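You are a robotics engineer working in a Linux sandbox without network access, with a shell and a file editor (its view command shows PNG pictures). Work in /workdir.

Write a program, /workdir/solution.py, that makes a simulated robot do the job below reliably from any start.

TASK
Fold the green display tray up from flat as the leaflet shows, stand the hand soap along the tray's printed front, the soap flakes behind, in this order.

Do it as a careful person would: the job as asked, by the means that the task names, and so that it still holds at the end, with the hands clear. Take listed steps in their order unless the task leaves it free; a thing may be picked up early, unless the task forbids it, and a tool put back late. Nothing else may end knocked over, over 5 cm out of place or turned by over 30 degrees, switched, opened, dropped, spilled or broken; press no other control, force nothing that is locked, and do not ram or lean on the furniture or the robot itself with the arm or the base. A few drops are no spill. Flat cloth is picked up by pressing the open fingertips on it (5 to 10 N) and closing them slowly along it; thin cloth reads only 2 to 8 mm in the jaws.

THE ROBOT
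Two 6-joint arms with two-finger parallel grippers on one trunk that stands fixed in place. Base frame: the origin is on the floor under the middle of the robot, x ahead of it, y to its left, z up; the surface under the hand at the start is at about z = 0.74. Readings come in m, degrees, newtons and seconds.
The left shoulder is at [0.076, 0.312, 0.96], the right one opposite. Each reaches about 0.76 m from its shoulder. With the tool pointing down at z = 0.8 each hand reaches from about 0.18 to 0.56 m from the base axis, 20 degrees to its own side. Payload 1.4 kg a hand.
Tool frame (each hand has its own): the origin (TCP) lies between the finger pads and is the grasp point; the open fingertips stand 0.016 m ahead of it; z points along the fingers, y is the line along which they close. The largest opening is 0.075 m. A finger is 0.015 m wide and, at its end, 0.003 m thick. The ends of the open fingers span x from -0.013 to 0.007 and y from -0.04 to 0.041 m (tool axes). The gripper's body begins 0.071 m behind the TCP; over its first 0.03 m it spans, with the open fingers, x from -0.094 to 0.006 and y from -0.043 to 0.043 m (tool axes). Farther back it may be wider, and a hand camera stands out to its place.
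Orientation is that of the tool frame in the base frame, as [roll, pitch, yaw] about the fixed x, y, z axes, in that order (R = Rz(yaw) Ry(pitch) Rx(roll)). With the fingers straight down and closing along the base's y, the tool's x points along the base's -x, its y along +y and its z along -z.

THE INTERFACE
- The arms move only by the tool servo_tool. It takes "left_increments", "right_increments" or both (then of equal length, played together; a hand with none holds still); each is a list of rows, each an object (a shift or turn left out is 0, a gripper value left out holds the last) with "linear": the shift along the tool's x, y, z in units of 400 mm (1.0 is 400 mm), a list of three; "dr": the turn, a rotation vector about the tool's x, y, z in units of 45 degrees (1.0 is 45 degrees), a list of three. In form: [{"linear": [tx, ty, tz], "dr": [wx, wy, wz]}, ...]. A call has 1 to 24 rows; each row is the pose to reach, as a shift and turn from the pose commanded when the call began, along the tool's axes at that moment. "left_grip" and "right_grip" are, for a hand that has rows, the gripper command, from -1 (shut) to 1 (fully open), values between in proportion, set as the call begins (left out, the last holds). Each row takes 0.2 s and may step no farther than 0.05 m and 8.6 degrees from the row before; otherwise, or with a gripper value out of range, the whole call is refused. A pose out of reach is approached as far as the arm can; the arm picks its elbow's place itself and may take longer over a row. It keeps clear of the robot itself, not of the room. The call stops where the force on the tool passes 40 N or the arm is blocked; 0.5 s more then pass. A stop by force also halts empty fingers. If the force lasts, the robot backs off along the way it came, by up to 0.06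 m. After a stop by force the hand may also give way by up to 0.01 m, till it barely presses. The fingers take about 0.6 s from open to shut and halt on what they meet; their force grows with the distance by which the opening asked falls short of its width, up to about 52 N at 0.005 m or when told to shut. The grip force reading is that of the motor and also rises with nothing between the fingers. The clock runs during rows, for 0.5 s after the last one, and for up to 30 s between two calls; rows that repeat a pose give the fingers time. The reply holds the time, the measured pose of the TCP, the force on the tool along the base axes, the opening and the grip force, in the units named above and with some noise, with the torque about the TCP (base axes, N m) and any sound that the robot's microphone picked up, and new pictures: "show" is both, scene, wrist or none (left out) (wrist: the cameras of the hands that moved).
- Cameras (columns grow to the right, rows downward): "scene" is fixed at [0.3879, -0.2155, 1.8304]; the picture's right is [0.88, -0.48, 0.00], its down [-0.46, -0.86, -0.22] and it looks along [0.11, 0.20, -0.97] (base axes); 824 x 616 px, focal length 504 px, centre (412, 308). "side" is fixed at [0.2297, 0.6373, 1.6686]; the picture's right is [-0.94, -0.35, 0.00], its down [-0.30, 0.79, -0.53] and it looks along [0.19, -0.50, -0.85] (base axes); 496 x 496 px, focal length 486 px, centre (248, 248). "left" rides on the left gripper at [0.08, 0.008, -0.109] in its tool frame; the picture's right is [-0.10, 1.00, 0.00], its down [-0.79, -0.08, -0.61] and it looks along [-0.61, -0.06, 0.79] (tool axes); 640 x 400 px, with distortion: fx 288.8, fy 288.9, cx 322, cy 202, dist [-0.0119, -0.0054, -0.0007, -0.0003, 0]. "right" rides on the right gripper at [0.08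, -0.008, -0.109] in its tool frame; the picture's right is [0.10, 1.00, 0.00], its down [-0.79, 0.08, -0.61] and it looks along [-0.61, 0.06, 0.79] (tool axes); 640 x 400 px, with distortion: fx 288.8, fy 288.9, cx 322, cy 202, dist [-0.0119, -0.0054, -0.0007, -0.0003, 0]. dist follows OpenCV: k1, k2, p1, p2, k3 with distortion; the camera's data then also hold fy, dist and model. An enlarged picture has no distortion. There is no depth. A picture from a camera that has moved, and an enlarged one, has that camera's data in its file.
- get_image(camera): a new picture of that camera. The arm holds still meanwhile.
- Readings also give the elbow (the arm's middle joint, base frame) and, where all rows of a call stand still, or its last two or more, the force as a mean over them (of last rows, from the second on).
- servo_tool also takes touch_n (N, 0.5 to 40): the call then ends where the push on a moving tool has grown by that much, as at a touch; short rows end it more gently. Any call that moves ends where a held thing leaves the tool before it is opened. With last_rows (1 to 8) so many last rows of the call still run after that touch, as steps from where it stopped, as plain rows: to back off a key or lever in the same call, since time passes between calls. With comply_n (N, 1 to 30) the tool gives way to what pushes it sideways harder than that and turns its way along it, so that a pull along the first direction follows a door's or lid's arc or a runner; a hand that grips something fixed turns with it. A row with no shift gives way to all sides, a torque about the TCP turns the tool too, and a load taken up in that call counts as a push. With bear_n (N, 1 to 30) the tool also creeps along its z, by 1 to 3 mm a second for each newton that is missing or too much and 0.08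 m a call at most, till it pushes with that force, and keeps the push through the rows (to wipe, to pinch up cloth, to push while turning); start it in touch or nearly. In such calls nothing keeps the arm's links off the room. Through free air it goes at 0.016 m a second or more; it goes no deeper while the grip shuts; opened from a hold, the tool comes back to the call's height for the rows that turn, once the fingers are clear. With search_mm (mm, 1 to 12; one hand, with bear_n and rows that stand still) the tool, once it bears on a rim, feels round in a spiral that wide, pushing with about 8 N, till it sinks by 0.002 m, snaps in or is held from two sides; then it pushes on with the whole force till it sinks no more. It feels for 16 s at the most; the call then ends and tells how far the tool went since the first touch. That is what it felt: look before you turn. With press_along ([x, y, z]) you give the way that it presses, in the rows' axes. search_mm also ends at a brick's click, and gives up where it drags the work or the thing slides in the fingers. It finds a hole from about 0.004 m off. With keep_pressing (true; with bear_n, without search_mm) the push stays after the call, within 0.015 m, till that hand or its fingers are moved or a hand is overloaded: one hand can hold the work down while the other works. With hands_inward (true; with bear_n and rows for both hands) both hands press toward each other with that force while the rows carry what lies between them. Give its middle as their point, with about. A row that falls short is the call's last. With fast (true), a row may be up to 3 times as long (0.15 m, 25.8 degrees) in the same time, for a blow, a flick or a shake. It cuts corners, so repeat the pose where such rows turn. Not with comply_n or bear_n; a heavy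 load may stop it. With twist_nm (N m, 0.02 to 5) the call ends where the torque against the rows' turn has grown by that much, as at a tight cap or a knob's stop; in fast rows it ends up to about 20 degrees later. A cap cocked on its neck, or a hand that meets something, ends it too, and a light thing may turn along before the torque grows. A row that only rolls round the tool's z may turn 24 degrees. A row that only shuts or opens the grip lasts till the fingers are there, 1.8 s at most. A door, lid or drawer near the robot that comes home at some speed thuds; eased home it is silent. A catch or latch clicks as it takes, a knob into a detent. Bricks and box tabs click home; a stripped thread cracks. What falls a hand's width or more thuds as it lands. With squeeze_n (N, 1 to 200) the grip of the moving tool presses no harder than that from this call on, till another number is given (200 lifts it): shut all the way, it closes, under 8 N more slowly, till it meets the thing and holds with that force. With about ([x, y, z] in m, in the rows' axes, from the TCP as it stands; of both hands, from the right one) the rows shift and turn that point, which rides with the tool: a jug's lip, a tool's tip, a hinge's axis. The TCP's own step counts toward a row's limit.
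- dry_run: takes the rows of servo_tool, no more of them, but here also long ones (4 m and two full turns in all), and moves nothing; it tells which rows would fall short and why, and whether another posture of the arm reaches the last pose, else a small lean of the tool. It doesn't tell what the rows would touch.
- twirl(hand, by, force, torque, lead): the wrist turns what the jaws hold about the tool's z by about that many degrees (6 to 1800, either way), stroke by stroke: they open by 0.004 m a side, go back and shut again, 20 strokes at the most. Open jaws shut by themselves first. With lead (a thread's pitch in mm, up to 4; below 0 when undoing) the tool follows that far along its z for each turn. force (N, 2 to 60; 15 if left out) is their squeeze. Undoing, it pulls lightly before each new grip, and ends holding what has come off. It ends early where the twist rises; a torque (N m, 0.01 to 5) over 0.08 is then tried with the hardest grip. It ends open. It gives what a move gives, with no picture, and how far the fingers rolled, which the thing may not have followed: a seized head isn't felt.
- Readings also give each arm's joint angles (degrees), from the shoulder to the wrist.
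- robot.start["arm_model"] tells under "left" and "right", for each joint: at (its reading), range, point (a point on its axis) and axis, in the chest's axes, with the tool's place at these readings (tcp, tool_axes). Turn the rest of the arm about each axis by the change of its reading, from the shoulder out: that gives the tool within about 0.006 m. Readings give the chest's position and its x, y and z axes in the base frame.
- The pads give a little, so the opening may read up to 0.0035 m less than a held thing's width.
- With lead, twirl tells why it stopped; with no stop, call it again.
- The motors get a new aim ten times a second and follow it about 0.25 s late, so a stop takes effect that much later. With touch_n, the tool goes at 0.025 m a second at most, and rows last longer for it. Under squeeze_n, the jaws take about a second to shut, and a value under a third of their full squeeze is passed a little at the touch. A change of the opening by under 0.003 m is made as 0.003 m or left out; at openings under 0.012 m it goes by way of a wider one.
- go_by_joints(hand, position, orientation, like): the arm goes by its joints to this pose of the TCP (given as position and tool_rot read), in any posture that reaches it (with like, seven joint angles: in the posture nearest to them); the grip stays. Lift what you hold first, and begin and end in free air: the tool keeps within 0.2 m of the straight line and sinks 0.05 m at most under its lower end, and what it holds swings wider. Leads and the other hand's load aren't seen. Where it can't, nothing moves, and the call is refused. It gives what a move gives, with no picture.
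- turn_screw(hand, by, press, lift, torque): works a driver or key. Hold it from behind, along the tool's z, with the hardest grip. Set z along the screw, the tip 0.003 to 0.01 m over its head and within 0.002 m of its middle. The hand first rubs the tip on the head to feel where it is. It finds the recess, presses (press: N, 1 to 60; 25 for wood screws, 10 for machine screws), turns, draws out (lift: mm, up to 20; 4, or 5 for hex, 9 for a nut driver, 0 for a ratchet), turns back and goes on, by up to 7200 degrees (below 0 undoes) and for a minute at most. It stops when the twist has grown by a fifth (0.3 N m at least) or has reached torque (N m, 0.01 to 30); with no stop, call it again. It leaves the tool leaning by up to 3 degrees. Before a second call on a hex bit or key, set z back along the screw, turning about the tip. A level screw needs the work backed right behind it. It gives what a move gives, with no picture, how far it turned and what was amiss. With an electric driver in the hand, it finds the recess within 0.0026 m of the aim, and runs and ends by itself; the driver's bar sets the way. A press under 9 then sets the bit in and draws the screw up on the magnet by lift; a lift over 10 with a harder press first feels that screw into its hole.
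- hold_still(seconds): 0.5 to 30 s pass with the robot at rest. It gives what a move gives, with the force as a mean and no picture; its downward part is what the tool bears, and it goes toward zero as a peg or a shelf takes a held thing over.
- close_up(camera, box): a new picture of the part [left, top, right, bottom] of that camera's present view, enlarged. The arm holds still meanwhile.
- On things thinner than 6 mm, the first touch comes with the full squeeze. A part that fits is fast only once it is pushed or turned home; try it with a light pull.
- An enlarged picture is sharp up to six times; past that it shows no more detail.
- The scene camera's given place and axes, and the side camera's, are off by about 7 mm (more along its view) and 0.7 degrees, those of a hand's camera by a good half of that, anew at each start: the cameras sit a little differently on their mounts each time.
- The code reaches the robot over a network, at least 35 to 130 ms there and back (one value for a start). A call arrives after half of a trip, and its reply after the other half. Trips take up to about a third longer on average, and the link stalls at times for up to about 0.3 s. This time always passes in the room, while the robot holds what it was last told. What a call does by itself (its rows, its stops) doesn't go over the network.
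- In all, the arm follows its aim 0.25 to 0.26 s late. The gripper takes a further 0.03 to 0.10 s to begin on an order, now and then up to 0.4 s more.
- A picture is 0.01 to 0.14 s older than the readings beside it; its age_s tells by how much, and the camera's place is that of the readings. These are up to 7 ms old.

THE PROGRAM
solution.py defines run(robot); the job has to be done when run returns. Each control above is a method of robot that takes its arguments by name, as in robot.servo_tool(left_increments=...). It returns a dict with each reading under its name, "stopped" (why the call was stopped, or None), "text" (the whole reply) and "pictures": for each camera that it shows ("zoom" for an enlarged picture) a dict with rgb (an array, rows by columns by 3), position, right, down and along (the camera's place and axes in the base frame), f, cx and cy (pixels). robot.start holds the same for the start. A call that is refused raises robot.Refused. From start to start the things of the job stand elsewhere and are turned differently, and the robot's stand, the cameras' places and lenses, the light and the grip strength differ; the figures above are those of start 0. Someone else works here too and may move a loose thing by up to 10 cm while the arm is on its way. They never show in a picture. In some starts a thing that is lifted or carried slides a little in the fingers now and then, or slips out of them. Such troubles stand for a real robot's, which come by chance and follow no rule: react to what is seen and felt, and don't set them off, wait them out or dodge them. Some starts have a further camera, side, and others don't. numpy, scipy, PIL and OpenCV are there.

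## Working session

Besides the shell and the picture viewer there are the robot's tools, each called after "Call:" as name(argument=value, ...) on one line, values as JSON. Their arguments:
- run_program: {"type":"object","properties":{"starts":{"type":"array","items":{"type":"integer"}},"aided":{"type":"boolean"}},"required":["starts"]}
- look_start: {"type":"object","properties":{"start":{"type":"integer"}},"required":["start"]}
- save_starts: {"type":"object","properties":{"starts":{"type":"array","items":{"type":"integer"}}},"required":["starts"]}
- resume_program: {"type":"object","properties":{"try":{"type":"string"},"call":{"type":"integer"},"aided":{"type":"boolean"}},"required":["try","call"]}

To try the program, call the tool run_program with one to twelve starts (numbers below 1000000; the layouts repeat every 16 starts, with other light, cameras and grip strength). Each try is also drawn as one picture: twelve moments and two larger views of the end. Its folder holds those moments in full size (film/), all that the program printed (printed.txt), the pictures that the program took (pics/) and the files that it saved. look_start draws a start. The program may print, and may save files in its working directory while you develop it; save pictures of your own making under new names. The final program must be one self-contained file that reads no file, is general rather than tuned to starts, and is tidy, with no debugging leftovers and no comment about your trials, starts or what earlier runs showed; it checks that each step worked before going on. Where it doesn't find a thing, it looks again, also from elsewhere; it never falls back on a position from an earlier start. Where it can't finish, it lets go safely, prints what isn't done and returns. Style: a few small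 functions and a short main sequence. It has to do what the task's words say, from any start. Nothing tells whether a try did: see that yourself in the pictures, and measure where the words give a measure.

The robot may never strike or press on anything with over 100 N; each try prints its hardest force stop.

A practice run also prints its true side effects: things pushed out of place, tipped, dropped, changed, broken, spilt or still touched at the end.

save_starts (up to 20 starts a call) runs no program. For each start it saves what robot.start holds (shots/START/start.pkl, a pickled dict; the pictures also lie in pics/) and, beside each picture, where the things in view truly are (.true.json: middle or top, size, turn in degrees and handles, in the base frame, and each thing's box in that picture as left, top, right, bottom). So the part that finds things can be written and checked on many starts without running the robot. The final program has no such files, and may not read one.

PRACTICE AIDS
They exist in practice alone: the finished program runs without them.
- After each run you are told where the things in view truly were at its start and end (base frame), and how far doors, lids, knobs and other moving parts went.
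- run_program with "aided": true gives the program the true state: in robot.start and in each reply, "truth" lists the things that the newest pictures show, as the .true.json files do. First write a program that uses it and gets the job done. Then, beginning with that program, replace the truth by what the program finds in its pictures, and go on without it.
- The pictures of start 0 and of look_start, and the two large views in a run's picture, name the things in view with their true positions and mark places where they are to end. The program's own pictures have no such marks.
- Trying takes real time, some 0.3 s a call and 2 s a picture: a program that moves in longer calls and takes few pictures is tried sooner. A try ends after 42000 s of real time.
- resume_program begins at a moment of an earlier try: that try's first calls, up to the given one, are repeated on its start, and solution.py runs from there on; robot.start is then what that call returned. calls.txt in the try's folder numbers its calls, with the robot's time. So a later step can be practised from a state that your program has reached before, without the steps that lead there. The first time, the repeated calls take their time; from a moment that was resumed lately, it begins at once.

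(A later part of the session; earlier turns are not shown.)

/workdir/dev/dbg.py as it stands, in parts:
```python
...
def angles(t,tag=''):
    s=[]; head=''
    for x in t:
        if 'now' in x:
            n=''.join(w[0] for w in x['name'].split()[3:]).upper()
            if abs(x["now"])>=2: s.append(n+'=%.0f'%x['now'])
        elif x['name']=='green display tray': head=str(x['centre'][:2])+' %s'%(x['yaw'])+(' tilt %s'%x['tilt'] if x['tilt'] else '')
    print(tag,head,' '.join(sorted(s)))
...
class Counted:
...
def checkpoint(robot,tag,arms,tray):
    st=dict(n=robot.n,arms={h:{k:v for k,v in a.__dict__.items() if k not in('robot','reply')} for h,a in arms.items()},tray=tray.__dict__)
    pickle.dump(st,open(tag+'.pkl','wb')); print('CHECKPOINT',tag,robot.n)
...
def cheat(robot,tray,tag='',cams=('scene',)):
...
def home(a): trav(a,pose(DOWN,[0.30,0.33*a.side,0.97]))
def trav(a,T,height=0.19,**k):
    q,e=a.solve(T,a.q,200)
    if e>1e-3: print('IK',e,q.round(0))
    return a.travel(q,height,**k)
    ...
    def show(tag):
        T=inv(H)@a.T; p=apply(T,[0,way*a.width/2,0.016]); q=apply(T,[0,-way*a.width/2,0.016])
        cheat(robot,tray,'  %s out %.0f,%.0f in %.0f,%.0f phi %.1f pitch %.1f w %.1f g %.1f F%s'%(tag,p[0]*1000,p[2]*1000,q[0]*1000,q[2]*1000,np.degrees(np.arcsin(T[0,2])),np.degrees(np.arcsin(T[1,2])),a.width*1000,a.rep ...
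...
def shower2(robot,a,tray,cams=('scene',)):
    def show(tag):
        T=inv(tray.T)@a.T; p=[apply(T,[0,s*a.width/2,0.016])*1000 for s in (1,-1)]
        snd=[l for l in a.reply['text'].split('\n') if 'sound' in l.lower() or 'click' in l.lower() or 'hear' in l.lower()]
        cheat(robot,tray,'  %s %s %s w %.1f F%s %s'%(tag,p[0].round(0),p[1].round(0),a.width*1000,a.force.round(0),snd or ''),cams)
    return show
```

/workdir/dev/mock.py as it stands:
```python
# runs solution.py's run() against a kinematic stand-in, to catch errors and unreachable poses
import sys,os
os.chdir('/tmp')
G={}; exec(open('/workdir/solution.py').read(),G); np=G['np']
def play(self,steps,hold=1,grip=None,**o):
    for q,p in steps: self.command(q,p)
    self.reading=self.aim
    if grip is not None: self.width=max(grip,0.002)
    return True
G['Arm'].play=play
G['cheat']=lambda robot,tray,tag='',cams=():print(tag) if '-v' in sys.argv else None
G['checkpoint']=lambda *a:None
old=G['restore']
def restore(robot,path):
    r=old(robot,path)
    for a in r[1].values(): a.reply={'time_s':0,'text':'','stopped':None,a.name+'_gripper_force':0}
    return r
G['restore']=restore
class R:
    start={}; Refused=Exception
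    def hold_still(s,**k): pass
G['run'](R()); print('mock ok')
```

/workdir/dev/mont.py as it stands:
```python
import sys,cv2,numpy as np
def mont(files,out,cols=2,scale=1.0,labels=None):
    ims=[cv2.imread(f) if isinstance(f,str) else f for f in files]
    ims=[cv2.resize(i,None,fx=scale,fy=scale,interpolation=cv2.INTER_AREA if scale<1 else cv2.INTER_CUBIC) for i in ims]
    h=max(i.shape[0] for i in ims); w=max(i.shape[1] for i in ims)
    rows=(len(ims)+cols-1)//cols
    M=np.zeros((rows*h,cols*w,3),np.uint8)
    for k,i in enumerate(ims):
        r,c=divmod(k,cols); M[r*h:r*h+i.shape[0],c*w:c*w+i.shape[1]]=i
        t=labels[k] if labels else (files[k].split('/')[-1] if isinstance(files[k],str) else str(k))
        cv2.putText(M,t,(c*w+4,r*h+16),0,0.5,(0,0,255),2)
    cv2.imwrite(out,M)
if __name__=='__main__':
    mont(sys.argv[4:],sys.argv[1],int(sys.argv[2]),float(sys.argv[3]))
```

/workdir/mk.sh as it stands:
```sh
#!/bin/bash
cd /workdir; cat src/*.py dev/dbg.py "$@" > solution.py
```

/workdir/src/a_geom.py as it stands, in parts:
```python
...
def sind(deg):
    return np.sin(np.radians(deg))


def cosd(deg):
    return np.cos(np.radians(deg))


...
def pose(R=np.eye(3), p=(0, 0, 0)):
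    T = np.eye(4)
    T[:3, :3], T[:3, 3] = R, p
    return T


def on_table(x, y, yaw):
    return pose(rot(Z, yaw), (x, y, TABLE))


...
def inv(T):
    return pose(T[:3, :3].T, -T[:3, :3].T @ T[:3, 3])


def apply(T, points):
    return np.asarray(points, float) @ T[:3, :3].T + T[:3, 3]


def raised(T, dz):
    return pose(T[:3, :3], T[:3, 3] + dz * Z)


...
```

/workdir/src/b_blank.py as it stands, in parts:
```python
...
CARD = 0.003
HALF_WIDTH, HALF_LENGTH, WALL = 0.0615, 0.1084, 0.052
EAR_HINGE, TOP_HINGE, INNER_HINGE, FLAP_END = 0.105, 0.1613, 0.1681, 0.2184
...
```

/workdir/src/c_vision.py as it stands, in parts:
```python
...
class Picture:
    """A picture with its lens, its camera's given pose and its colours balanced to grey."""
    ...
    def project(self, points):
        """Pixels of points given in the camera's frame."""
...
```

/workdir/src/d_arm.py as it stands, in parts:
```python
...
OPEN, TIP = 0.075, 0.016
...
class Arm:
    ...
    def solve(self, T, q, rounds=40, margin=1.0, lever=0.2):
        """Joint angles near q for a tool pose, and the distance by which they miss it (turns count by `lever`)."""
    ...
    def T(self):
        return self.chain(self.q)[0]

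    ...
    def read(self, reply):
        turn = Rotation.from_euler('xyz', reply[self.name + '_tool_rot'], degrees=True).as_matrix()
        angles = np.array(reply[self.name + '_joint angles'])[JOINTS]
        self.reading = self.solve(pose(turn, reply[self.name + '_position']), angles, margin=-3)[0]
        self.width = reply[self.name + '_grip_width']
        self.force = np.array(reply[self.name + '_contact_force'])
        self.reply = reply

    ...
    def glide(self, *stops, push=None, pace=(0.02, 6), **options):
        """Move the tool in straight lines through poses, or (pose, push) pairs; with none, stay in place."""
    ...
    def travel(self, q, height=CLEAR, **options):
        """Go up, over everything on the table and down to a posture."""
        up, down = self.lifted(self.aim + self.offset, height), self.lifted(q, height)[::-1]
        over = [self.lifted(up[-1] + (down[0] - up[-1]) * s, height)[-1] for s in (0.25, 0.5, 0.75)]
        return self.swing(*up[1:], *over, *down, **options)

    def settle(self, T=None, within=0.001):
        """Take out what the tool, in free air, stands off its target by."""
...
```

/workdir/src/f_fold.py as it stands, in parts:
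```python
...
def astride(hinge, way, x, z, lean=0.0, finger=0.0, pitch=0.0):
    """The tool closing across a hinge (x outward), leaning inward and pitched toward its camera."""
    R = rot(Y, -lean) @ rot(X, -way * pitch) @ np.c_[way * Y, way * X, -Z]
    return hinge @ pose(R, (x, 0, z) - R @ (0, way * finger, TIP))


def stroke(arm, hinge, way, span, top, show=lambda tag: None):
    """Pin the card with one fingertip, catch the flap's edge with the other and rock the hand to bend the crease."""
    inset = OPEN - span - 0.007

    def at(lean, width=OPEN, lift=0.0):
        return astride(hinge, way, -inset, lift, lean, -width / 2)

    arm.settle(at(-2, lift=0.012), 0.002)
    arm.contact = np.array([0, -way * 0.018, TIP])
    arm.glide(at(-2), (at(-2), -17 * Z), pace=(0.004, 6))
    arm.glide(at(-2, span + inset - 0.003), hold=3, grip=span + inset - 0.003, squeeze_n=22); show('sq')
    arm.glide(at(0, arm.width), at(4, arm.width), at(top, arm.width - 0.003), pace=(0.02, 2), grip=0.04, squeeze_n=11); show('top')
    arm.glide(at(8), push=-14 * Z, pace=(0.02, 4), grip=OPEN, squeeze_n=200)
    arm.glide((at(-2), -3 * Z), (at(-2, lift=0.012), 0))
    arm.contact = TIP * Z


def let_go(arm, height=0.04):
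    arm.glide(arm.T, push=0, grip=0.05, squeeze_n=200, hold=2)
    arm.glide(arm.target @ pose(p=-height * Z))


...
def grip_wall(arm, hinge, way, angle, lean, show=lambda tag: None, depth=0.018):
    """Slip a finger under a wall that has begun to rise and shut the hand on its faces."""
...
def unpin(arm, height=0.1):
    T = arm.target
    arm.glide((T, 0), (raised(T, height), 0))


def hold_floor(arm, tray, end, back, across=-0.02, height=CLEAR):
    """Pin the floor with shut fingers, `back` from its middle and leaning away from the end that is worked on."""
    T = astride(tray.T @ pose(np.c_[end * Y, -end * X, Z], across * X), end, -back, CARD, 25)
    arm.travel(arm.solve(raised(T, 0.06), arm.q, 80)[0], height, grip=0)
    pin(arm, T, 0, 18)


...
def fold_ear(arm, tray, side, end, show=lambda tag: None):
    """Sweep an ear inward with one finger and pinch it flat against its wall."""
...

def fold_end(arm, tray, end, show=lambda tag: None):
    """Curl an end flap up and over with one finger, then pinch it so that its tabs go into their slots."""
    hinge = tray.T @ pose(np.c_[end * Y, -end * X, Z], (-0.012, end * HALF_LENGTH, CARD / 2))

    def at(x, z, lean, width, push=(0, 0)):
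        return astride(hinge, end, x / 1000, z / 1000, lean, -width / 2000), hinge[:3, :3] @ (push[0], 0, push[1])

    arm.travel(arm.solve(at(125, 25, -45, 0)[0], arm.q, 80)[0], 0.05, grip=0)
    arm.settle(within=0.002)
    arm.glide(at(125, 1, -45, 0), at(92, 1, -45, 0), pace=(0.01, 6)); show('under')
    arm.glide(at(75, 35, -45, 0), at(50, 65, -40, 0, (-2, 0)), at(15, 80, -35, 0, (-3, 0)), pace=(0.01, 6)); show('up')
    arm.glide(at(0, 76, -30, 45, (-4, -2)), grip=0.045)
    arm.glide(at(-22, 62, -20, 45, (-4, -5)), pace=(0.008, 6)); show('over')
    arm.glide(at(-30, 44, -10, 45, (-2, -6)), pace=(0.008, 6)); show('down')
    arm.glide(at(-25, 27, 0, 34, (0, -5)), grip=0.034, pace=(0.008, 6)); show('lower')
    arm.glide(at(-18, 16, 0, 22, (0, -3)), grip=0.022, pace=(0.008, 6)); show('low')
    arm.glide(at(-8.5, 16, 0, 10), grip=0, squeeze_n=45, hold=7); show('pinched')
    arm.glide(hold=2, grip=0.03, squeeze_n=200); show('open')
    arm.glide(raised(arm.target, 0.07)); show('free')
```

```bash
cd /workdir && python3 - <<'E'
s=open('src/f_fold.py').read()
s=s.replace("pace=(0.02, 2), grip=0.04, squeeze_n=11); show('top')","pace=(0.02, 2), grip=0.04, squeeze_n=11)\n    arm.robot.hold_still(seconds=5); show('top')")
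a=s.index("    arm.glide(at(75, 35, -45, 0)")
s=s[:a]+'''    arm.glide(at(75, 35, -45, 0), at(50, 65, -40, 0, (-2, 0)), at(15, 82, -35, 0, (-3, 0)), pace=(0.01, 6)); show('up')
    arm.glide(at(0, 84, -30, 45, (-3, 0)), grip=0.045)
    arm.glide(at(-22, 75, -20, 45, (-2, -3)), pace=(0.008, 6)); show('over')
    arm.glide(at(-35, 54, -10, 45, (0, -5)), pace=(0.008, 6)); show('level')
    arm.glide(at(-35, 40, 0, 40, (1, -5)), grip=0.04, pace=(0.008, 6)); show('down')
    arm.glide(at(-30, 27, 0, 34, (0, -5)), grip=0.034, pace=(0.008, 6)); show('lower')
    arm.glide(at(-20, 16, 0, 23, (0, -3)), grip=0.023, pace=(0.008, 6)); show('low')
    arm.glide(at(-8.5, 16, 0, 10), grip=0, squeeze_n=45, hold=7); show('pinched')
    arm.glide(push=-12 * Z, hold=2); show('pressed')
    arm.glide(hold=2, push=0, grip=0.03, squeeze_n=200); show('open')
    arm.glide(raised(arm.target, 0.07)); show('free')
'''
open('src/f_fold.py','w').write(s)
E
cat > dev/x16.py <<'E'
def run(robot):
    robot,arms,tray=restore(robot,'040_start9/clear')
    L,R=arms['left'],arms['right']
    a=R; c=a.side
    for k,s in enumerate((-1,1)):
        way=c*s; top=50
        def hinge(T): return T@pose(np.c_[s*X,s*Y,Z],(s*HALF_WIDTH,0.06*c,CARD))
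        H=hinge(tray.T); th=tray.angles['wall',s]; l=th-90
        if k==0: trav(a,astride(H,way,0.02,0.12,-15))
        grip_wall(a,H,way,th,l)
        H=hinge(on_table(0.372,0,-28))
        at=lambda lean: astride(H,way,-0.034*sind(lean),0.034*cosd(lean),lean)
        a.glide(at(l),push=-2*Z)
        a.glide(*map(at,np.linspace(l,top,9)),push=-9*Z,pace=(0.01,7),hold=1)
        robot.hold_still(seconds=15)
        a.glide(*map(at,np.linspace(top,-3,9)),push=-3*Z)
        if k==1: H=hinge(on_table(0.38,0,0)); a.glide(at(-3),push=-2*Z)
        let_go(a); cheat(robot,tray,'rest',('scene','side',a.name))
    checkpoint(robot,'upright',arms,tray)
    for a,b,e in ((L,R,1),(R,L,-1)):
        if e>0: b.glide(raised(b.target,0.04))
        hold_floor(b,tray,e,0.045 if e>0 else 0.045,height=0.12 if e>0 else 0.19)
        for s in (-1,1): fold_ear(a,tray,s,e)
        cheat(robot,tray,'ears',('scene','side',a.name))
        if e>0: home(a); unpin(b,0.07); home(b)
    home(a); unpin(b,0.02); cheat(robot,tray,'',('scene','side')); checkpoint(robot,'ears',arms,tray)
    hold_floor(b,tray,e,0.01,height=0)
    H=tray.T@pose(np.c_[e*Y,-e*X,Z],(-0.003,e*TOP_HINGE,CARD)); show=shower2(robot,a,tray,('scene','side',a.name))
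    trav(a,astride(H,e,0.02,0.06),grip=OPEN)
    for top in (27,27): stroke(a,H,e,FLAP_END-TOP_HINGE,top,lambda t: t=='sq' or show(t)); show('rest')
    checkpoint(robot,'stroked',arms,tray)
    fold_end(a,tray,e,show)
    home(a); unpin(b,0.07); home(b)
    cheat(robot,tray,'',('scene','side')); checkpoint(robot,'end',arms,tray)
E
./mk.sh dev/x16.py; python3 dev/mock.py
```

```text
mock ok
```

Call:
resume_program(try="040_start9", call=200, aided=true)

```text
start 9: the program ran to its end; ended at 620 s after 175 calls; force stops 0; side effects: none; picture: runs/051_start9/film.png
truly, at the start (base frame, m): green display tray middle [0.363, 0.035, 0.741], turned -83.0 degrees; hand soap box middle [0.301, 0.449, 0.78], turned 45.0 degrees; hand soap box middle [0.436, 0.372, 0.78], turned 161.0 degrees; hand soap box middle [0.543, 0.295, 0.78], turned -22.0 degrees; soap flakes box middle [0.421, -0.271, 0.802], turned 110.0 degrees; soap flakes box middle [0.526, -0.168, 0.802], turned -174.0 degrees; green display tray right inner wall middle [0.386, -0.158, 0.741], turned to 0.0 degrees (shut 90.0, open 0.0); green display tray left inner wall middle [0.341, 0.227, 0.741], turned to 0.0 degrees (shut 90.0, open 0.0); green display tray right wall top middle [0.383, -0.129, 0.741], turned to 0.0 degrees (shut 90.0, open 0.0); green display tray right front ear middle [0.293, -0.107, 0.741], turned to 0.0 degrees (shut 90.0, open 0.0); green display tray left wall top middle [0.344, 0.198, 0.741], turned to 0.0 degrees (shut 90.0, open 0.0); green display tray right outer wall middle [0.379, -0.1, 0.741], turned to 0.0 degrees (shut 90.0, open 0.0); green display tray left outer wall middle [0.348, 0.169, 0.741], turned to 0.0 degrees (shut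 90.0, open 0.0)
truly, at the end (base frame, m): green display tray middle [0.38, -0.007, 0.741], turned -92.0 degrees; hand soap box middle [0.273, 0.579, 0.78], turned 20.0 degrees; hand soap box middle [0.398, 0.562, 0.78], turned -159.0 degrees; hand soap box middle [0.542, 0.294, 0.78], turned -22.0 degrees; soap flakes box middle [0.301, -0.54, 0.802], turned -31.0 degrees; soap flakes box middle [0.434, -0.467, 0.802], turned 149.0 degrees; green display tray right wall top middle [0.376, -0.148, 0.787], turned to 28.8 degrees (shut 90.0, open 0.0); green display tray right inner wall middle [0.376, -0.125, 0.801], turned to 73.4 degrees (shut 90.0, open 0.0); green display tray left inner wall middle [0.385, 0.188, 0.742], turned to 0.0 degrees (shut 90.0, open 0.0); green display tray right outer wall middle [0.376, -0.131, 0.762], turned to 51.6 degrees (shut 90.0, open 0.0); green display tray left wall top middle [0.385, 0.158, 0.742], turned to 0.0 degrees (shut 90.0, open 0.0); green display tray right front ear middle [0.339, -0.111, 0.77], turned to 87.6 degrees (shut 90.0, open 0.0); green display tray left front ear middle [0.345, 0.102, 0.77], turned to 85.4 degrees (shut 90.0, open 0.0); green display tray left outer wall middle [0.384, 0.128, 0.742], turned to 0.1 degrees (shut 90.0, open 0.0); green display tray right back ear middle [0.414, -0.114, 0.77], turned to 86.4 degrees (shut 90.0, open 0.0); green display tray left back ear middle [0.42, 0.098, 0.77], turned to 88.7 degrees (shut 90.0, open 0.0)
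truly, parts that move: green display tray right inner wall turns from 90 (shut) to 0 (open) degrees: 0 at the start, 0 to 135.1 on the way, 73.4 at the end; green display tray left inner wall turns from 90 (shut) to 0 (open) degrees: 0 at the start, 0 to 0 on the way, 0 at the end; green display tray right wall top turns from 90 (shut) to 0 (open) degrees: 0 at the start, 0 to 57.6 on the way, 28.8 at the end; green display tray right front ear turns from 90 (shut) to 0 (open) degrees: 0 at the start, -5.7 to 172 on the way, 87.6 at the end; green display tray left wall top turns from 90 (shut) to 0 (open) degrees: 0 at the start, 0 to 0 on the way, 0 at the end; green display tray right outer wall turns from 90 (shut) to 0 (open) degrees: 0 at the start, -0.1 to 90.6 on the way, 51.6 at the end; green display tray left outer wall turns from 90 (shut) to 0 (open) degrees: 0 at the start, 0 to 0.1 on the way, 0.1 at the end; green display tray left front ear turns from 90 (shut) to 0 (open) degrees: -1.2 at the start, -5.7 to 172 on the way, 85.4 at the end
.0 BW=86 FW=83 LBE=89 LFE=85
ears [0.38, -0.006] -92.0 BW=84 FW=83 LBE=89 LFE=85 RBE=86 RFE=88
 [0.38, -0.006] -92.0 BW=84 FW=83 LBE=89 LFE=85 RBE=86 RFE=88
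CHECKPOINT ears 292
  top [  -6. -158.   -2.] [  -6. -209.   25.] w 57.0 F[-5. -4. 17.]  [0.38, -0.006] -92.0 BW=84 FW=83 LBE=89 LFE=85 RBE=86 RFE=88 RIW=27 RWT=7
  rest [   1. -151.   18.] [   0. -226.   15.] w 74.9 F[-0.  0. -4.]  [0.38, -0.006] -92.0 BW=84 FW=83 LBE=89 LFE=85 RBE=86 RFE=88 RIW=10
  top [  -6. -163.   -1.] [  -6. -208.   23.] w 51.2 F[-4. -4. 16.]  [0.38, -0.006] -92.0 BW=84 FW=83 LBE=89 LFE=85 RBE=86 RFE=88 RIW=37 RWT=7
  rest [  -2. -152.   17.] [  -2. -227.   15.] w 74.9 F[-1.  0. -2.]  [0.38, -0.006] -92.0 BW=84 FW=83 LBE=89 LFE=85 RBE=86 RFE=88 RIW=17
CHECKPOINT stroked 324
  under [ -11. -205.    1.] [ -11. -205.    1.] w 0.0 F[ 4. -7. -4.]  [0.38, -0.006] -92.0 BW=84 FW=83 LBE=89 LFE=85 RBE=86 RFE=88 RIW=23 RWT=4
  up [ -12. -116.   89.] [ -12. -116.   89.] w 0.0 F[ 2. -2. -3.]  [0.38, -0.006] -92.0 BW=84 FW=83 LBE=89 LFE=85 RBE=87 RFE=88 RIW=28 ROW=73 RWT=8
  over [-12. -77.  80.] [ -11. -119.   63.] w 45.4 F[-5. -2.  4.]  [0.38, -0.006] -92.0 BW=84 FW=83 LBE=89 LFE=85 RBE=90 RFE=90 RIW=41 ROW=90 RWT=14
  level [-12. -75.  48.] [ -12. -120.   40.] w 45.4 F[-6. -2.  2.]  [0.38, -0.006] -92.0 BW=84 FW=83 LBE=89 LFE=85 RBE=89 RFE=89 RIW=101 ROW=86 RWT=13
  down [-13. -80.  33.] [ -13. -120.   35.] w 40.3 F[-6. -3.  3.]  [0.38, -0.006] -92.0 BW=84 FW=83 LBE=89 LFE=85 RBE=89 RFE=89 RIW=123 ROW=87 RWT=12
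  lower [-11. -81.  22.] [ -11. -116.   23.] w 34.6 F[0. 1. 5.]  [0.38, -0.006] -92.0 BW=84 FW=83 LBE=89 LFE=85 RBE=90 RFE=90 RIW=135 ROW=90 RWT=10
  low [-11. -87.  21.] [ -11. -110.   21.] w 23.0 F[-0.  2.  9.]  [0.38, -0.006] -92.0 BW=84 FW=83 LBE=89 LFE=85 RBE=90 RFE=90 RIW=132 ROW=90 RWT=22
  pinched [ -10. -101.   21.] [ -10. -109.   21.] w 8.3 F[ 4.  3. -0.]  [0.38, -0.007] -92.0 BW=84 FW=84 LBE=89 LFE=85 RBE=90 RFE=90 RIW=123 ROW=91 RWT=57
  pressed [ -10. -101.   19.] [ -10. -109.   19.] w 8.3 F[ 5.  3. 12.]  [0.38, -0.007] -92.0 BW=84 FW=84 LBE=89 LFE=85 RBE=90 RFE=90 RIW=122 ROW=90 RWT=58
  open [-11. -89.  14.] [ -11. -120.   14.] w 30.4 F[-2.  0. -3.]  [0.38, -0.007] -92.0 BW=84 FW=84 LBE=89 LFE=85 RBE=90 RFE=90 RIW=119 ROW=90 RWT=45
  free [-11. -91.  88.] [ -11. -121.   89.] w 30.1 F[-0.  1. -3.]  [0.38, -0.007] -92.0 BW=84 FW=83 LBE=89 LFE=85 RBE=86 RFE=88 RIW=73 ROW=52 RWT=29
 [0.38, -0.007] -92.0 LBE=89 LFE=85 RBE=86 RFE=88 RIW=73 ROW=52 RWT=29
CHECKPOINT end 375
```

```bash
cd /workdir && head -8 runs/051_start9/printed.txt | cut -c1-200; python3 - <<'E'
import cv2,glob,sys
sys.path.insert(0,'dev')
from mont import mont
fs=sorted(glob.glob('runs/051_start9/pics/*_right.png'))[-9:]
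ims=[cv2.imread(f)[0:230,170:470] for f in fs]
mont(ims,'v/a.png',3,1.7,labels='over level down lower low pinched pressed open free'.split())
E
```

```text
rest [0.375, -0.003] -119.0 BW=73 FW=83
rest [0.381, -0.005] -92.0 BW=84 FW=79
CHECKPOINT upright 233
ears [0.38, -0.006] -91.0 BW=86 FW=83 LBE=89 LFE=85
ears [0.38, -0.006] -92.0 BW=84 FW=83 LBE=89 LFE=85 RBE=86 RFE=88
 [0.38, -0.006] -92.0 BW=84 FW=83 LBE=89 LFE=85 RBE=86 RFE=88
CHECKPOINT ears 292
  top [  -6. -158.   -2.] [  -6. -209.   25.] w 57.0 F[-5. -4. 17.]  [0.38, -0.006] -92.0 BW=84 FW=83 LBE=89 LFE=85 RBE=86 RFE=88 RIW=27 RWT=7
```

View /workdir/v/a.png

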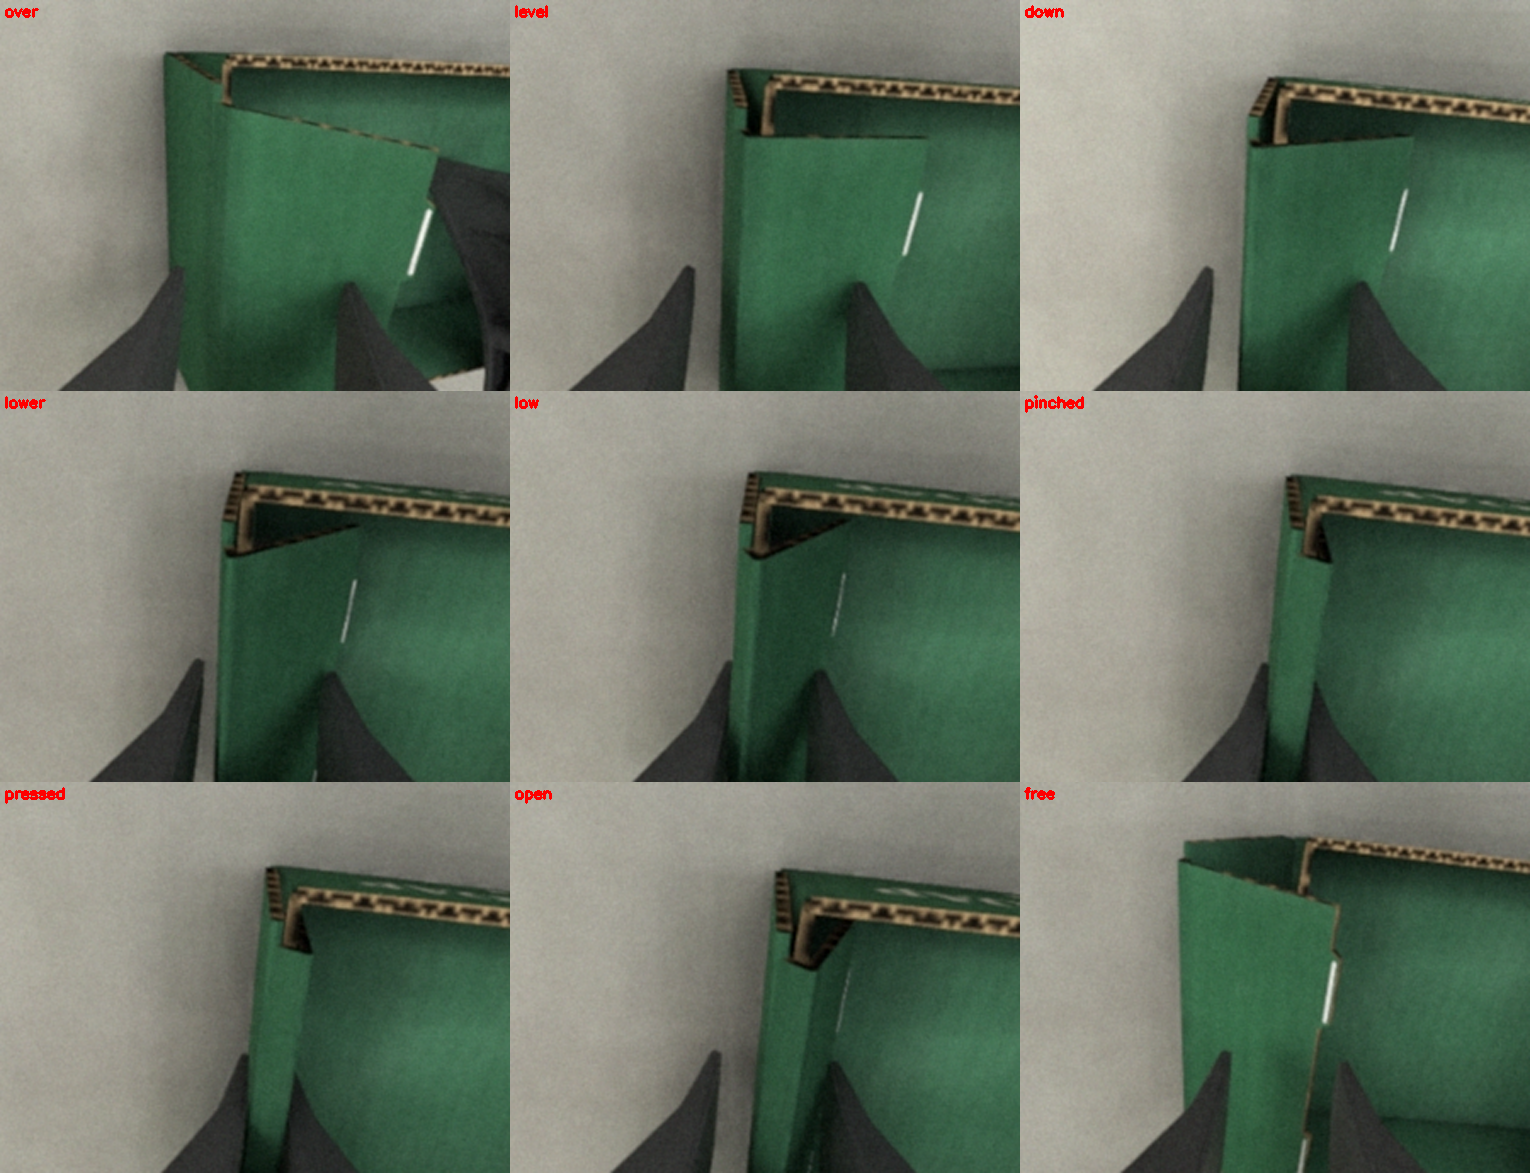

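```bash
cd /workdir && python3 - <<'E'
s=open('src/f_fold.py').read()
a=s.index("def fold_end")
s=s[:a]+'''def crease_top(arm, tray, end, show=lambda tag: None):
    """Lift an end flap, clamp it down to the crease at the top of its outer wall and bend that crease."""
    hinge = tray.T @ pose(np.c_[end * Y, -end * X, Z], (-0.005, end * HALF_LENGTH, CARD / 2))

    def at(angle, radius, lean, width):
        return astride(hinge, end, radius * cosd(angle), radius * sind(angle), lean, width / 2)

    arm.travel(arm.solve(at(12, 0.128, -45, 0.04), arm.q, 80)[0], 0.05, grip=0.04)
    arm.settle(within=0.002)
    arm.glide(at(1.2, 0.125, -45, 0.04), at(1.6, 0.092, -45, 0.04), pace=(0.01, 6)); show('under')
    arm.glide(at(20, 0.08, -45, 0.04), at(45, 0.062, -35, 0.04), at(65, 0.052, -25, 0.04), pace=(0.01, 6)); show('lifted')
    arm.settle(within=0.002)
    arm.glide(at(66, 0.052, -25, 0), grip=0, squeeze_n=200, hold=4); show('clamped')
    arm.glide(at(68, 0.052, 0, 0), at(70, 0.052, 25, 0), pace=(0.01, 5)); show('rolled')
    arm.robot.hold_still(seconds=8); show('dwelt')
    arm.glide(at(55, 0.052, -10, 0))
    arm.glide(grip=0.05, hold=2)
    arm.glide(arm.target @ pose(p=-0.075 * Z)); show('creased')


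def fold_end(arm, tray, end, show=lambda tag: None):
    """Curl an end flap up and over with one finger, then pinch it so that its tabs go into their slots."""
    hinge = tray.T @ pose(np.c_[end * Y, -end * X, Z], (-0.012, end * HALF_LENGTH, CARD / 2))

    def at(x, z, lean, width, push=(0, 0)):
        return astride(hinge, end, x / 1000, z / 1000, lean, -width / 2000), hinge[:3, :3] @ (push[0], 0, push[1])

    arm.glide(at(100, 115, -25, 45), at(95, 62, -30, 45), grip=0.045)
    arm.glide(at(50, 68, -30, 45, (-1, 0)), at(0, 82, -30, 45, (-3, 0)), pace=(0.01, 6)); show('up')
    arm.glide(at(-22, 75, -20, 45, (-2, -3)), pace=(0.008, 6)); show('over')
    arm.glide(at(-35, 54, -10, 45, (-1, -5)), pace=(0.008, 6)); show('level')
    arm.glide(at(-35, 40, 0, 40, (0, -5)), grip=0.04, pace=(0.008, 6)); show('down')
    arm.glide(at(-30, 27, 0, 34, (0, -5)), grip=0.034, pace=(0.008, 6)); show('lower')
    arm.glide(at(-20, 16, 0, 23, (0, -3)), grip=0.023, pace=(0.008, 6)); show('low')
    arm.glide(at(-10, 14, 0, 13), grip=0.013, hold=3); show('near')
    arm.glide(at(-8.5, 14, 0, 10), grip=0, squeeze_n=15, hold=7); show('pinched')
    arm.glide(push=-12 * Z, hold=2); show('pressed')
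    arm.glide(hold=2, push=0, grip=0.03, squeeze_n=200); show('open')
    arm.glide(raised(arm.target, 0.07)); show('free')
'''
open('src/f_fold.py','w').write(s)
s=open('dev/dbg.py').read()
s=s.replace("""        cheat(robot,tray,'  %s %s %s w %.1f F%s %s'%(tag,p[0].round(0),p[1].round(0),a.width*1000,a.force.round(0),snd or ''),cams)""","""        cheat(robot,tray,'  %s %s %s w %.1f F%s %s'%(tag,p[0].round(0),p[1].round(0),a.width*1000,a.force.round(0),snd or ''),cams)""")
open('dev/dbg.py','w').write(s)
E
cat > dev/x17.py <<'E'
def run(robot):
    robot,arms,tray=restore(robot,'051_start9/stroked')
    a,b,e=arms['right'],arms['left'],-1
    show=shower2(robot,a,tray,('scene','side',a.name))
    crease_top(a,tray,e,show)
    checkpoint(robot,'creased',arms,tray)
    fold_end(a,tray,e,show)
    home(a); unpin(b,0.07); home(b)
    cheat(robot,tray,'',('scene','side')); checkpoint(robot,'end',arms,tray)
E
./mk.sh dev/x17.py; python3 dev/mock.py
```

```text
mock ok
```

Call:
resume_program(try="051_start9", call=324, aided=true)

```text
start 9: the program ran to its end; ended at 648 s after 80 calls; force stops 0; side effects: none; picture: runs/052_start9/film.png
truly, at the start (base frame, m): green display tray middle [0.363, 0.035, 0.741], turned -83.0 degrees; hand soap box middle [0.301, 0.449, 0.78], turned 45.0 degrees; hand soap box middle [0.436, 0.372, 0.78], turned 161.0 degrees; hand soap box middle [0.543, 0.295, 0.78], turned -22.0 degrees; soap flakes box middle [0.421, -0.271, 0.802], turned 110.0 degrees; soap flakes box middle [0.526, -0.168, 0.802], turned -174.0 degrees; green display tray right inner wall middle [0.386, -0.158, 0.741], turned to 0.0 degrees (shut 90.0, open 0.0); green display tray left inner wall middle [0.341, 0.227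, 0.741], turned to 0.0 degrees (shut 90.0, open 0.0); green display tray right wall top middle [0.383, -0.129, 0.741], turned to 0.0 degrees (shut 90.0, open 0.0); green display tray right front ear middle [0.293, -0.107, 0.741], turned to 0.0 degrees (shut 90.0, open 0.0); green display tray left wall top middle [0.344, 0.198, 0.741], turned to 0.0 degrees (shut 90.0, open 0.0); green display tray right outer wall middle [0.379, -0.1, 0.741], turned to 0.0 degrees (shut 90.0, open 0.0); green display tray left outer wall middle [0.348, 0.169, 0.741], turned to 0.0 degrees (shut 90.0, open 0.0)
truly, at the end (base frame, m): green display tray middle [0.381, -0.017, 0.741], turned -93.0 degrees; hand soap box middle [0.273, 0.579, 0.78], turned 20.0 degrees; hand soap box middle [0.398, 0.562, 0.78], turned -159.0 degrees; hand soap box middle [0.542, 0.294, 0.78], turned -22.0 degrees; soap flakes box middle [0.301, -0.54, 0.802], turned -31.0 degrees; soap flakes box middle [0.434, -0.467, 0.802], turned 149.0 degrees; green display tray right wall top middle [0.375, -0.157, 0.786], turned to 47.4 degrees (shut 90.0, open 0.0); green display tray right inner wall middle [0.376, -0.132, 0.798], turned to 62.0 degrees (shut 90.0, open 0.0); green display tray left inner wall middle [0.39, 0.177, 0.743], turned to 0.0 degrees (shut 90.0, open 0.0); green display tray right outer wall middle [0.375, -0.142, 0.762], turned to 51.4 degrees (shut 90.0, open 0.0); green display tray right front ear middle [0.339, -0.121, 0.77], turned to 87.6 degrees (shut 90.0, open 0.0); green display tray left wall top middle [0.388, 0.148, 0.742], turned to 0.0 degrees (shut 90.0, open 0.0); green display tray right back ear middle [0.413, -0.125, 0.769], turned to 86.5 degrees (shut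 90.0, open 0.0); green display tray left front ear middle [0.348, 0.092, 0.77], turned to 85.4 degrees (shut 90.0, open 0.0); green display tray left outer wall middle [0.387, 0.118, 0.742], turned to 0.8 degrees (shut 90.0, open 0.0); green display tray left back ear middle [0.423, 0.087, 0.769], turned to 88.4 degrees (shut 90.0, open 0.0)
truly, parts that move: green display tray right inner wall turns from 90 (shut) to 0 (open) degrees: 0 at the start, 0 to 109.7 on the way, 62 at the end; green display tray left inner wall turns from 90 (shut) to 0 (open) degrees: 0 at the start, 0 to 0 on the way, 0 at the end; green display tray right wall top turns from 90 (shut) to 0 (open) degrees: 0 at the start, -1.7 to 90 on the way, 47.4 at the end; green display tray right front ear turns from 90 (shut) to 0 (open) degrees: 0 at the start, -5.7 to 172 on the way, 87.6 at the end; green display tray left wall top turns from 90 (shut) to 0 (open) degrees: 0 at the start, 0 to 0 on the way, 0 at the end; green display tray right outer wall turns from 90 (shut) to 0 (open) degrees: 0 at the start, -0.1 to 90.7 on the way, 51.4 at the end; green display tray left outer wall turns from 90 (shut) to 0 (open) degrees: 0 at the start, 0 to 0.8 on the way, 0.8 at the end; green display tray left front ear turns from 90 (shut) to 0 (open) degrees: -1.2 at the start, -5.7 to 172 on the way, 85.4 at the end
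lamped [  -4. -133.   52.] [  -4. -135.   51.] w 2.2 F[ 0. -2.  8.]  [0.38, -0.006] -92.0 BW=84 FW=83 LBE=89 LFE=85 RBE=86 RFE=88 RIW=4 ROW=63
  rolled [  -6. -126.   54.] [  -6. -128.   55.] w 2.2 F[-6. -6.  3.]  [0.38, -0.006] -92.0 BW=84 FW=83 LBE=89 LFE=85 RBE=86 RFE=88 RIW=31 ROW=70 RWT=15
  dwelt [  -6. -126.   54.] [  -6. -128.   55.] w 2.2 F[-6. -6.  3.]  [0.38, -0.006] -92.0 BW=84 FW=83 LBE=89 LFE=85 RBE=86 RFE=88 RIW=31 ROW=70 RWT=15
  creased [  -5. -125.  122.] [  -5. -174.  113.] w 49.6 F[-1.  1. -3.]  [0.38, -0.006] -92.0 BW=84 FW=83 LBE=89 LFE=85 RBE=86 RFE=88 RIW=14 ROW=36 RWT=5
CHECKPOINT creased 354
  up [ -13. -100.   86.] [ -13. -138.   63.] w 44.5 F[ 0. -2. -4.]  [0.38, -0.007] -92.0 BW=84 FW=83 LBE=89 LFE=85 RBE=89 RFE=89 RIW=17 ROW=89 RWT=7
  over [-14. -80.  74.] [ -14. -122.   58.] w 44.8 F[-6. -3.  3.]  [0.38, -0.007] -92.0 BW=84 FW=83 LBE=89 LFE=85 RBE=92 RFE=92 RIW=35 ROW=91 RWT=23
  level [-14. -72.  47.] [ -15. -116.   40.] w 44.8 F[-4. -4.  4.]  [0.38, -0.007] -92.0 BW=84 FW=83 LBE=89 LFE=85 RBE=92 RFE=92 RIW=35 ROW=91 RWT=70
  down [-15. -70.  34.] [ -15. -109.   34.] w 39.7 F[-4. -3.  4.]  [0.38, -0.007] -92.0 BW=84 FW=84 LBE=89 LFE=85 RBE=90 RFE=92 RIW=42 ROW=90 RWT=82
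stop right stopped in row 3 (right hand): the held thing left the tool; the commanded pose is now the measured one []
  lower [-13. -75.  21.] [ -13. -109.   21.] w 33.9 F[ 0. -0.  2.]  [0.38, -0.007] -92.0 BW=84 FW=84 LBE=89 LFE=85 RBE=90 RFE=92 RIW=58 ROW=90 RWT=85
  low [-11. -86.  16.] [ -11. -109.   16.] w 23.0 F[4. 4. 2.]  [0.38, -0.006] -92.0 BW=85 FW=85 LBE=89 LFE=85 RBE=90 RFE=91 RIW=70 ROW=90 RWT=90
  near [-10. -93.  17.] [ -10. -107.   16.] w 14.1 F[ 6.  4. -1.]  [0.381, -0.003] -92.0 BW=84 FW=83 LBE=89 LFE=85 RBE=89 RFE=89 RIW=98 ROW=89 RWT=74
  pinched [ -11. -101.   17.] [ -11. -110.   17.] w 9.0 F[ 6.  3. -0.]  [0.382, -0.003] -92.0 BW=84 FW=83 LBE=89 LFE=85 RBE=90 RFE=90 RIW=110 ROW=90 RWT=70
  pressed [ -12. -101.   15.] [ -12. -110.   15.] w 9.0 F[ 5.  3. 11.]  [0.382, -0.003] -92.0 BW=84 FW=83 LBE=89 LFE=85 RBE=90 RFE=90 RIW=110 ROW=90 RWT=70
  open [-11. -93.  10.] [ -11. -123.   10.] w 30.1 F[ 1.  2. -3.]  [0.382, -0.016] -92.0 BW=84 FW=83 LBE=88 LFE=85 RBE=89 RFE=89 RIW=88 ROW=88 RWT=68
  free [-12. -84.  83.] [ -11. -114.   83.] w 29.8 F[ 0.  0. -3.]  [0.381, -0.017] -93.0 BW=84 FW=83 LBE=88 LFE=85 RBE=86 RFE=88 RIW=62 ROW=51 RWT=47
 [0.381, -0.017] -93.0 BW=84 FW=83 LBE=88 LFE=85 RBE=86 RFE=88 RIW=62 ROW=51 RWT=47
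CHECKPOINT end 404
```

```bash
cd /workdir && tail -42 runs/052_start9/calls.txt | cut -c1-150 | grep -v get_image; head -3 runs/052_start9/printed.txt; ls pics runs/052_start9/pics | tail -30 | tr '\n' ' '
```

```text
364 623.1 s servo_tool
368 624.5 s servo_tool
372 626.3 s servo_tool
376 627.5 s servo_tool
380 629.1 s servo_tool
384 632.1 s servo_tool
388 633.7 s servo_tool
392 635.3 s servo_tool
396 637.1 s servo_tool
400 641.4 s servo_tool
401 643.5 s servo_tool
402 647.7 s servo_tool
  under [  -6. -174.   32.] [  -6. -202.    4.] w 40.0 F[ 4. -4. -4.]  [0.38, -0.006] -92.0 BW=84 FW=83 LBE=89 LFE=85 RBE=86 RFE=88 RIW=19
  lifted [  -4. -103.   64.] [  -4. -140.   48.] w 40.3 F[-6. -5.  2.]  [0.38, -0.006] -92.0 BW=84 FW=83 LBE=89 LFE=85 RBE=86 RFE=88 RIW=19 ROW=57 RWT=3
  clamped [  -4. -133.   52.] [  -4. -135.   51.] w 2.2 F[ 0. -2.  8.]  [0.38, -0.006] -92.0 BW=84 FW=83 LBE=89 LFE=85 RBE=86 RFE=88 RIW=4 ROW=63
436_right.json 436_right.png 438_scene.json 438_scene.png 439_side.json 439_side.png 440_right.json 440_right.png 442_scene.json 442_scene.png 443_side.json 443_side.png 444_right.json 444_right.png 446_scene.json 446_scene.png 447_side.json 447_side.png 448_right.json 448_right.png 450_scene.json 450_scene.png 451_side.json 451_side.png 452_right.json 452_right.png 456_scene.json 456_scene.png 457_side.json 457_side.png 
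```

```bash
cd /workdir && cat > dev/x18.py <<'E'
def zoom(robot,cam,P,half,name):
    p=Picture(robot.get_image(camera=cam)['pictures'][cam]); c=p.project(apply(inv(p.T),P)[None])[0]
    h,w=p.green.shape; c=np.clip(c,half,(w-half,h-half))
    r=robot.close_up(camera=cam,box=[int(c[0]-half),int(c[1]-half),int(c[0]+half),int(c[1]+half)])
    cv2.imwrite(name+'.png',cv2.resize(np.asarray(r['pictures']['zoom']['rgb'])[...,::-1],(500,500)))
def run(robot):
    robot,arms,tray=restore(robot,'052_start9/creased')
    a,b,e=arms['right'],arms['left'],-1
    sh=shower2(robot,a,tray,('scene','side',a.name))
    def show(t):
        if t=='near': checkpoint(robot,'near',arms,tray)
        if t in('near','pinched'):
            sh(t); print(a.reply['text'][:900])
            for cam in ('left','side','right'): zoom(robot,cam,apply(tray.T,(-0.032,-0.1,0.005)),45,'z_%s_%s'%(t,cam))
        if t=='pinched':
            robot.hold_still(seconds=10); sh('dwelt')
            for w in (0.013,0.016,0.013):
                a.glide(grip=w,squeeze_n=200,hold=4); sh('w')
            a.glide(grip=0,squeeze_n=200,hold=4); sh('hard')
            raise SystemExit
    try: fold_end(a,tray,e,show)
    except SystemExit: pass
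E
./mk.sh dev/x18.py
```

```text
(no output)
```

Call:
resume_program(try="052_start9", call=354, aided=true)

```text
start 9: the program ran to its end; ended at 650 s after 47 calls; force stops 0; side effects: soap tray is still touched; soap tray right side is still touched; soap tray right inner is still touched; picture: runs/053_start9/film.png
truly, at the start (base frame, m): green display tray middle [0.363, 0.035, 0.741], turned -83.0 degrees; hand soap box middle [0.301, 0.449, 0.78], turned 45.0 degrees; hand soap box middle [0.436, 0.372, 0.78], turned 161.0 degrees; hand soap box middle [0.543, 0.295, 0.78], turned -22.0 degrees; soap flakes box middle [0.421, -0.271, 0.802], turned 110.0 degrees; soap flakes box middle [0.526, -0.168, 0.802], turned -174.0 degrees; green display tray right inner wall middle [0.386, -0.158, 0.741], turned to 0.0 degrees (shut 90.0, open 0.0); green display tray left inner wall middle [0.341, 0.227, 0.741], turned to 0.0 degrees (shut 90.0, open 0.0); green display tray right wall top middle [0.383, -0.129, 0.741], turned to 0.0 degrees (shut 90.0, open 0.0); green display tray right front ear middle [0.293, -0.107, 0.741], turned to 0.0 degrees (shut 90.0, open 0.0); green display tray left wall top middle [0.344, 0.198, 0.741], turned to 0.0 degrees (shut 90.0, open 0.0); green display tray right outer wall middle [0.379, -0.1, 0.741], turned to 0.0 degrees (shut 90.0, open 0.0); green display tray left outer wall middle [0.348, 0.169, 0.741], turned to 0.0 degrees (shut 90.0, open 0.0)
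truly, at the end (base frame, m): green display tray middle [0.384, -0.005, 0.742], turned -93.0 degrees; hand soap box middle [0.273, 0.579, 0.78], turned 20.0 degrees; hand soap box middle [0.398, 0.562, 0.78], turned -159.0 degrees; hand soap box middle [0.542, 0.294, 0.78], turned -22.0 degrees; soap flakes box middle [0.434, -0.467, 0.802], turned 149.0 degrees; green display tray right inner wall middle [0.38, -0.107, 0.771], turned to 110.1 degrees (shut 90.0, open 0.0); green display tray right outer wall middle [0.38, -0.113, 0.768], turned to 89.9 degrees (shut 90.0, open 0.0); green display tray right wall top middle [0.38, -0.11, 0.796], turned to 70.0 degrees (shut 90.0, open 0.0); green display tray right front ear middle [0.342, -0.108, 0.77], turned to 89.6 degrees (shut 90.0, open 0.0); green display tray front wall middle [0.32, -0.002, 0.768], turned to 83.3 degrees (shut 90.0, open 0.0); green display tray right back ear middle [0.417, -0.112, 0.769], turned to 89.6 degrees (shut 90.0, open 0.0); green display tray back wall middle [0.449, -0.008, 0.768], turned to 84.2 degrees (shut 90.0, open 0.0); green display tray left front ear middle [0.352, 0.104, 0.77], turned to 85.4 degrees (shut 90.0, open 0.0); green display tray left back ear middle [0.426, 0.099, 0.769], turned to 88.5 degrees (shut 90.0, open 0.0); green display tray left outer wall middle [0.391, 0.13, 0.742], turned to 0.1 degrees (shut 90.0, open 0.0); green display tray left wall top middle [0.392, 0.16, 0.742], turned to 0.0 degrees (shut 90.0, open 0.0)
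truly, parts that move: green display tray right inner wall turns from 90 (shut) to 0 (open) degrees: 0 at the start, 0 to 110.1 on the way, 110.1 at the end; green display tray left inner wall turns from 90 (shut) to 0 (open) degrees: 0 at the start, 0 to 0 on the way, 0 at the end; green display tray right wall top turns from 90 (shut) to 0 (open) degrees: 0 at the start, -1.7 to 89.7 on the way, 70 at the end; green display tray right front ear turns from 90 (shut) to 0 (open) degrees: 0 at the start, 0 to 92.3 on the way, 89.6 at the end; green display tray left wall top turns from 90 (shut) to 0 (open) degrees: 0 at the start, 0 to 0 on the way, 0 at the end; green display tray right outer wall turns from 90 (shut) to 0 (open) degrees: 0 at the start, 0 to 90.7 on the way, 89.9 at the end; green display tray left outer wall turns from 90 (shut) to 0 (open) degrees: 0 at the start, 0 to 0.1 on the way, 0.1 at the end; green display tray front wall turns from 90 (shut) to 0 (open) degrees: 82.9 at the start, 82.8 to 84.5 on the way, 83.3 at the end
7]
left_contact_force: [-0.3, 0.0, 1.0]
left_mean force: [-0.34, 0.32, 0.84]
left_torque: [-0.01, 0.07, -0.06]
left_grip_width: 0.0
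left_gripper_force: 37.6
left_joint angles: [32.9, 44.7, 0.0, 100.5, 21.5, 70.0, 32.8]
left_elbow: [0.2331, 0.188, 1.1479]
right_position: [0.3653, -0.1045, 0.7769]
right_tool_rot: [176.5, -0.7, 178.1]
right_contact_force: [5.4, 4.5, -1.5]
right_mean force: [5.02, 4.3, -0.82]
right_torque: [0.0, 0.05, -0.06]
right_grip_width: 0.0141
right_gripper_force: 5.7
right_joint angles: [27.6, 39.9, 0.0, 99.3, 39.7, 86.6, 29.6]
right_elbow: [0.228, -0.2122, 1.163]
right joints allow a turn about the tool's z of: [90.0, -150.0]
chest position: [0.0002, 0.0, 0.96]
chest axes: [[1.0, 0.0, 0.0], [0.0, 1.0, 0.0], [0.0, 0.0, 1.0]]
  pinched [ -11. -100.   17.] [ -11. -109.   17.] w 9.0 F[ 4.  2. -1.]  [0.384, -0.004] -92.0 BW=84 FW=83 LBE=89 LFE=85 RBE=90 RFE=90 RIW=110 ROW=90 RWT=70
time_s: 630.8
left_position: [0.3615, 0.0106, 0.7563]
left_tool_rot: [-156.1, 0.8, 177.7]
left_contact_force: [-0.3, -0.4, 1.9]
left_mean force: [-0.27, 0.23, 1.11]
left_torque: [0.02, 0.06, 0.02]
left_grip_width: 0.0
left_gripper_force: 37.6
left_joint angles: [32.9, 44.7, 0.0, 100.5, 21.5, 70.0, 32.8]
left_elbow: [0.2331, 0.188, 1.1479]
right_position: [0.3657, -0.1064, 0.7767]
right_tool_rot: [176.3, -0.5, 178.2]
right_contact_force: [3.6, 2.3, -1.2]
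right_mean force: [4.0, 3.51, -0.99]
right_torque: [-0.03, 0.12, -0.07]
right_grip_width: 0.009
right_gripper_force: 17.7
right_joint angles: [27.3, 39.6, 0.0, 99.8, 39.3, 86.5, 29.2]
right_elbow: [0.2269, -0.214, 1.1631]
right joints allow a turn about the tool's z of: [90.0, -150.0]
chest position: [0.0002, 0.0, 0.96]
chest axes: [[1.0, 0.0, 0.0], [0.0, 1.0, 0.0], [0.0, 0.0, 1.0]]
  dwelt [-13. -99.  17.] [ -13. -108.   17.] w 9.0 F[ 4.  2. -1.]  [0.384, -0.004] -92.0 BW=84 FW=83 LBE=89 LFE=85 RBE=90 RFE=90 RIW=110 ROW=90 RWT=70
  w [-13. -99.  18.] [ -13. -112.   17.] w 12.8 F[ 4.  2. -1.]  [0.384, -0.004] -92.0 BW=84 FW=83 LBE=89 LFE=85 RBE=90 RFE=90 RIW=109 ROW=90 RWT=70
  w [-12. -98.  17.] [ -12. -114.   17.] w 16.0 F[ 2.  2. -2.]  [0.384, -0.004] -92.0 BW=84 FW=83 LBE=89 LFE=85 RBE=90 RFE=90 RIW=109 ROW=90 RWT=70
  w [-12. -99.  17.] [ -12. -112.   17.] w 13.1 F[ 2.  1. -2.]  [0.384, -0.004] -92.0 BW=84 FW=83 LBE=89 LFE=85 RBE=90 RFE=90 RIW=109 ROW=90 RWT=70
  hard [ -12. -101.   18.] [ -12. -110.   17.] w 8.6 F[3. 2. 0.]  [0.384, -0.005] -93.0 BW=84 FW=83 LBE=88 LFE=85 RBE=90 RFE=90 RIW=110 ROW=90 RWT=70
```

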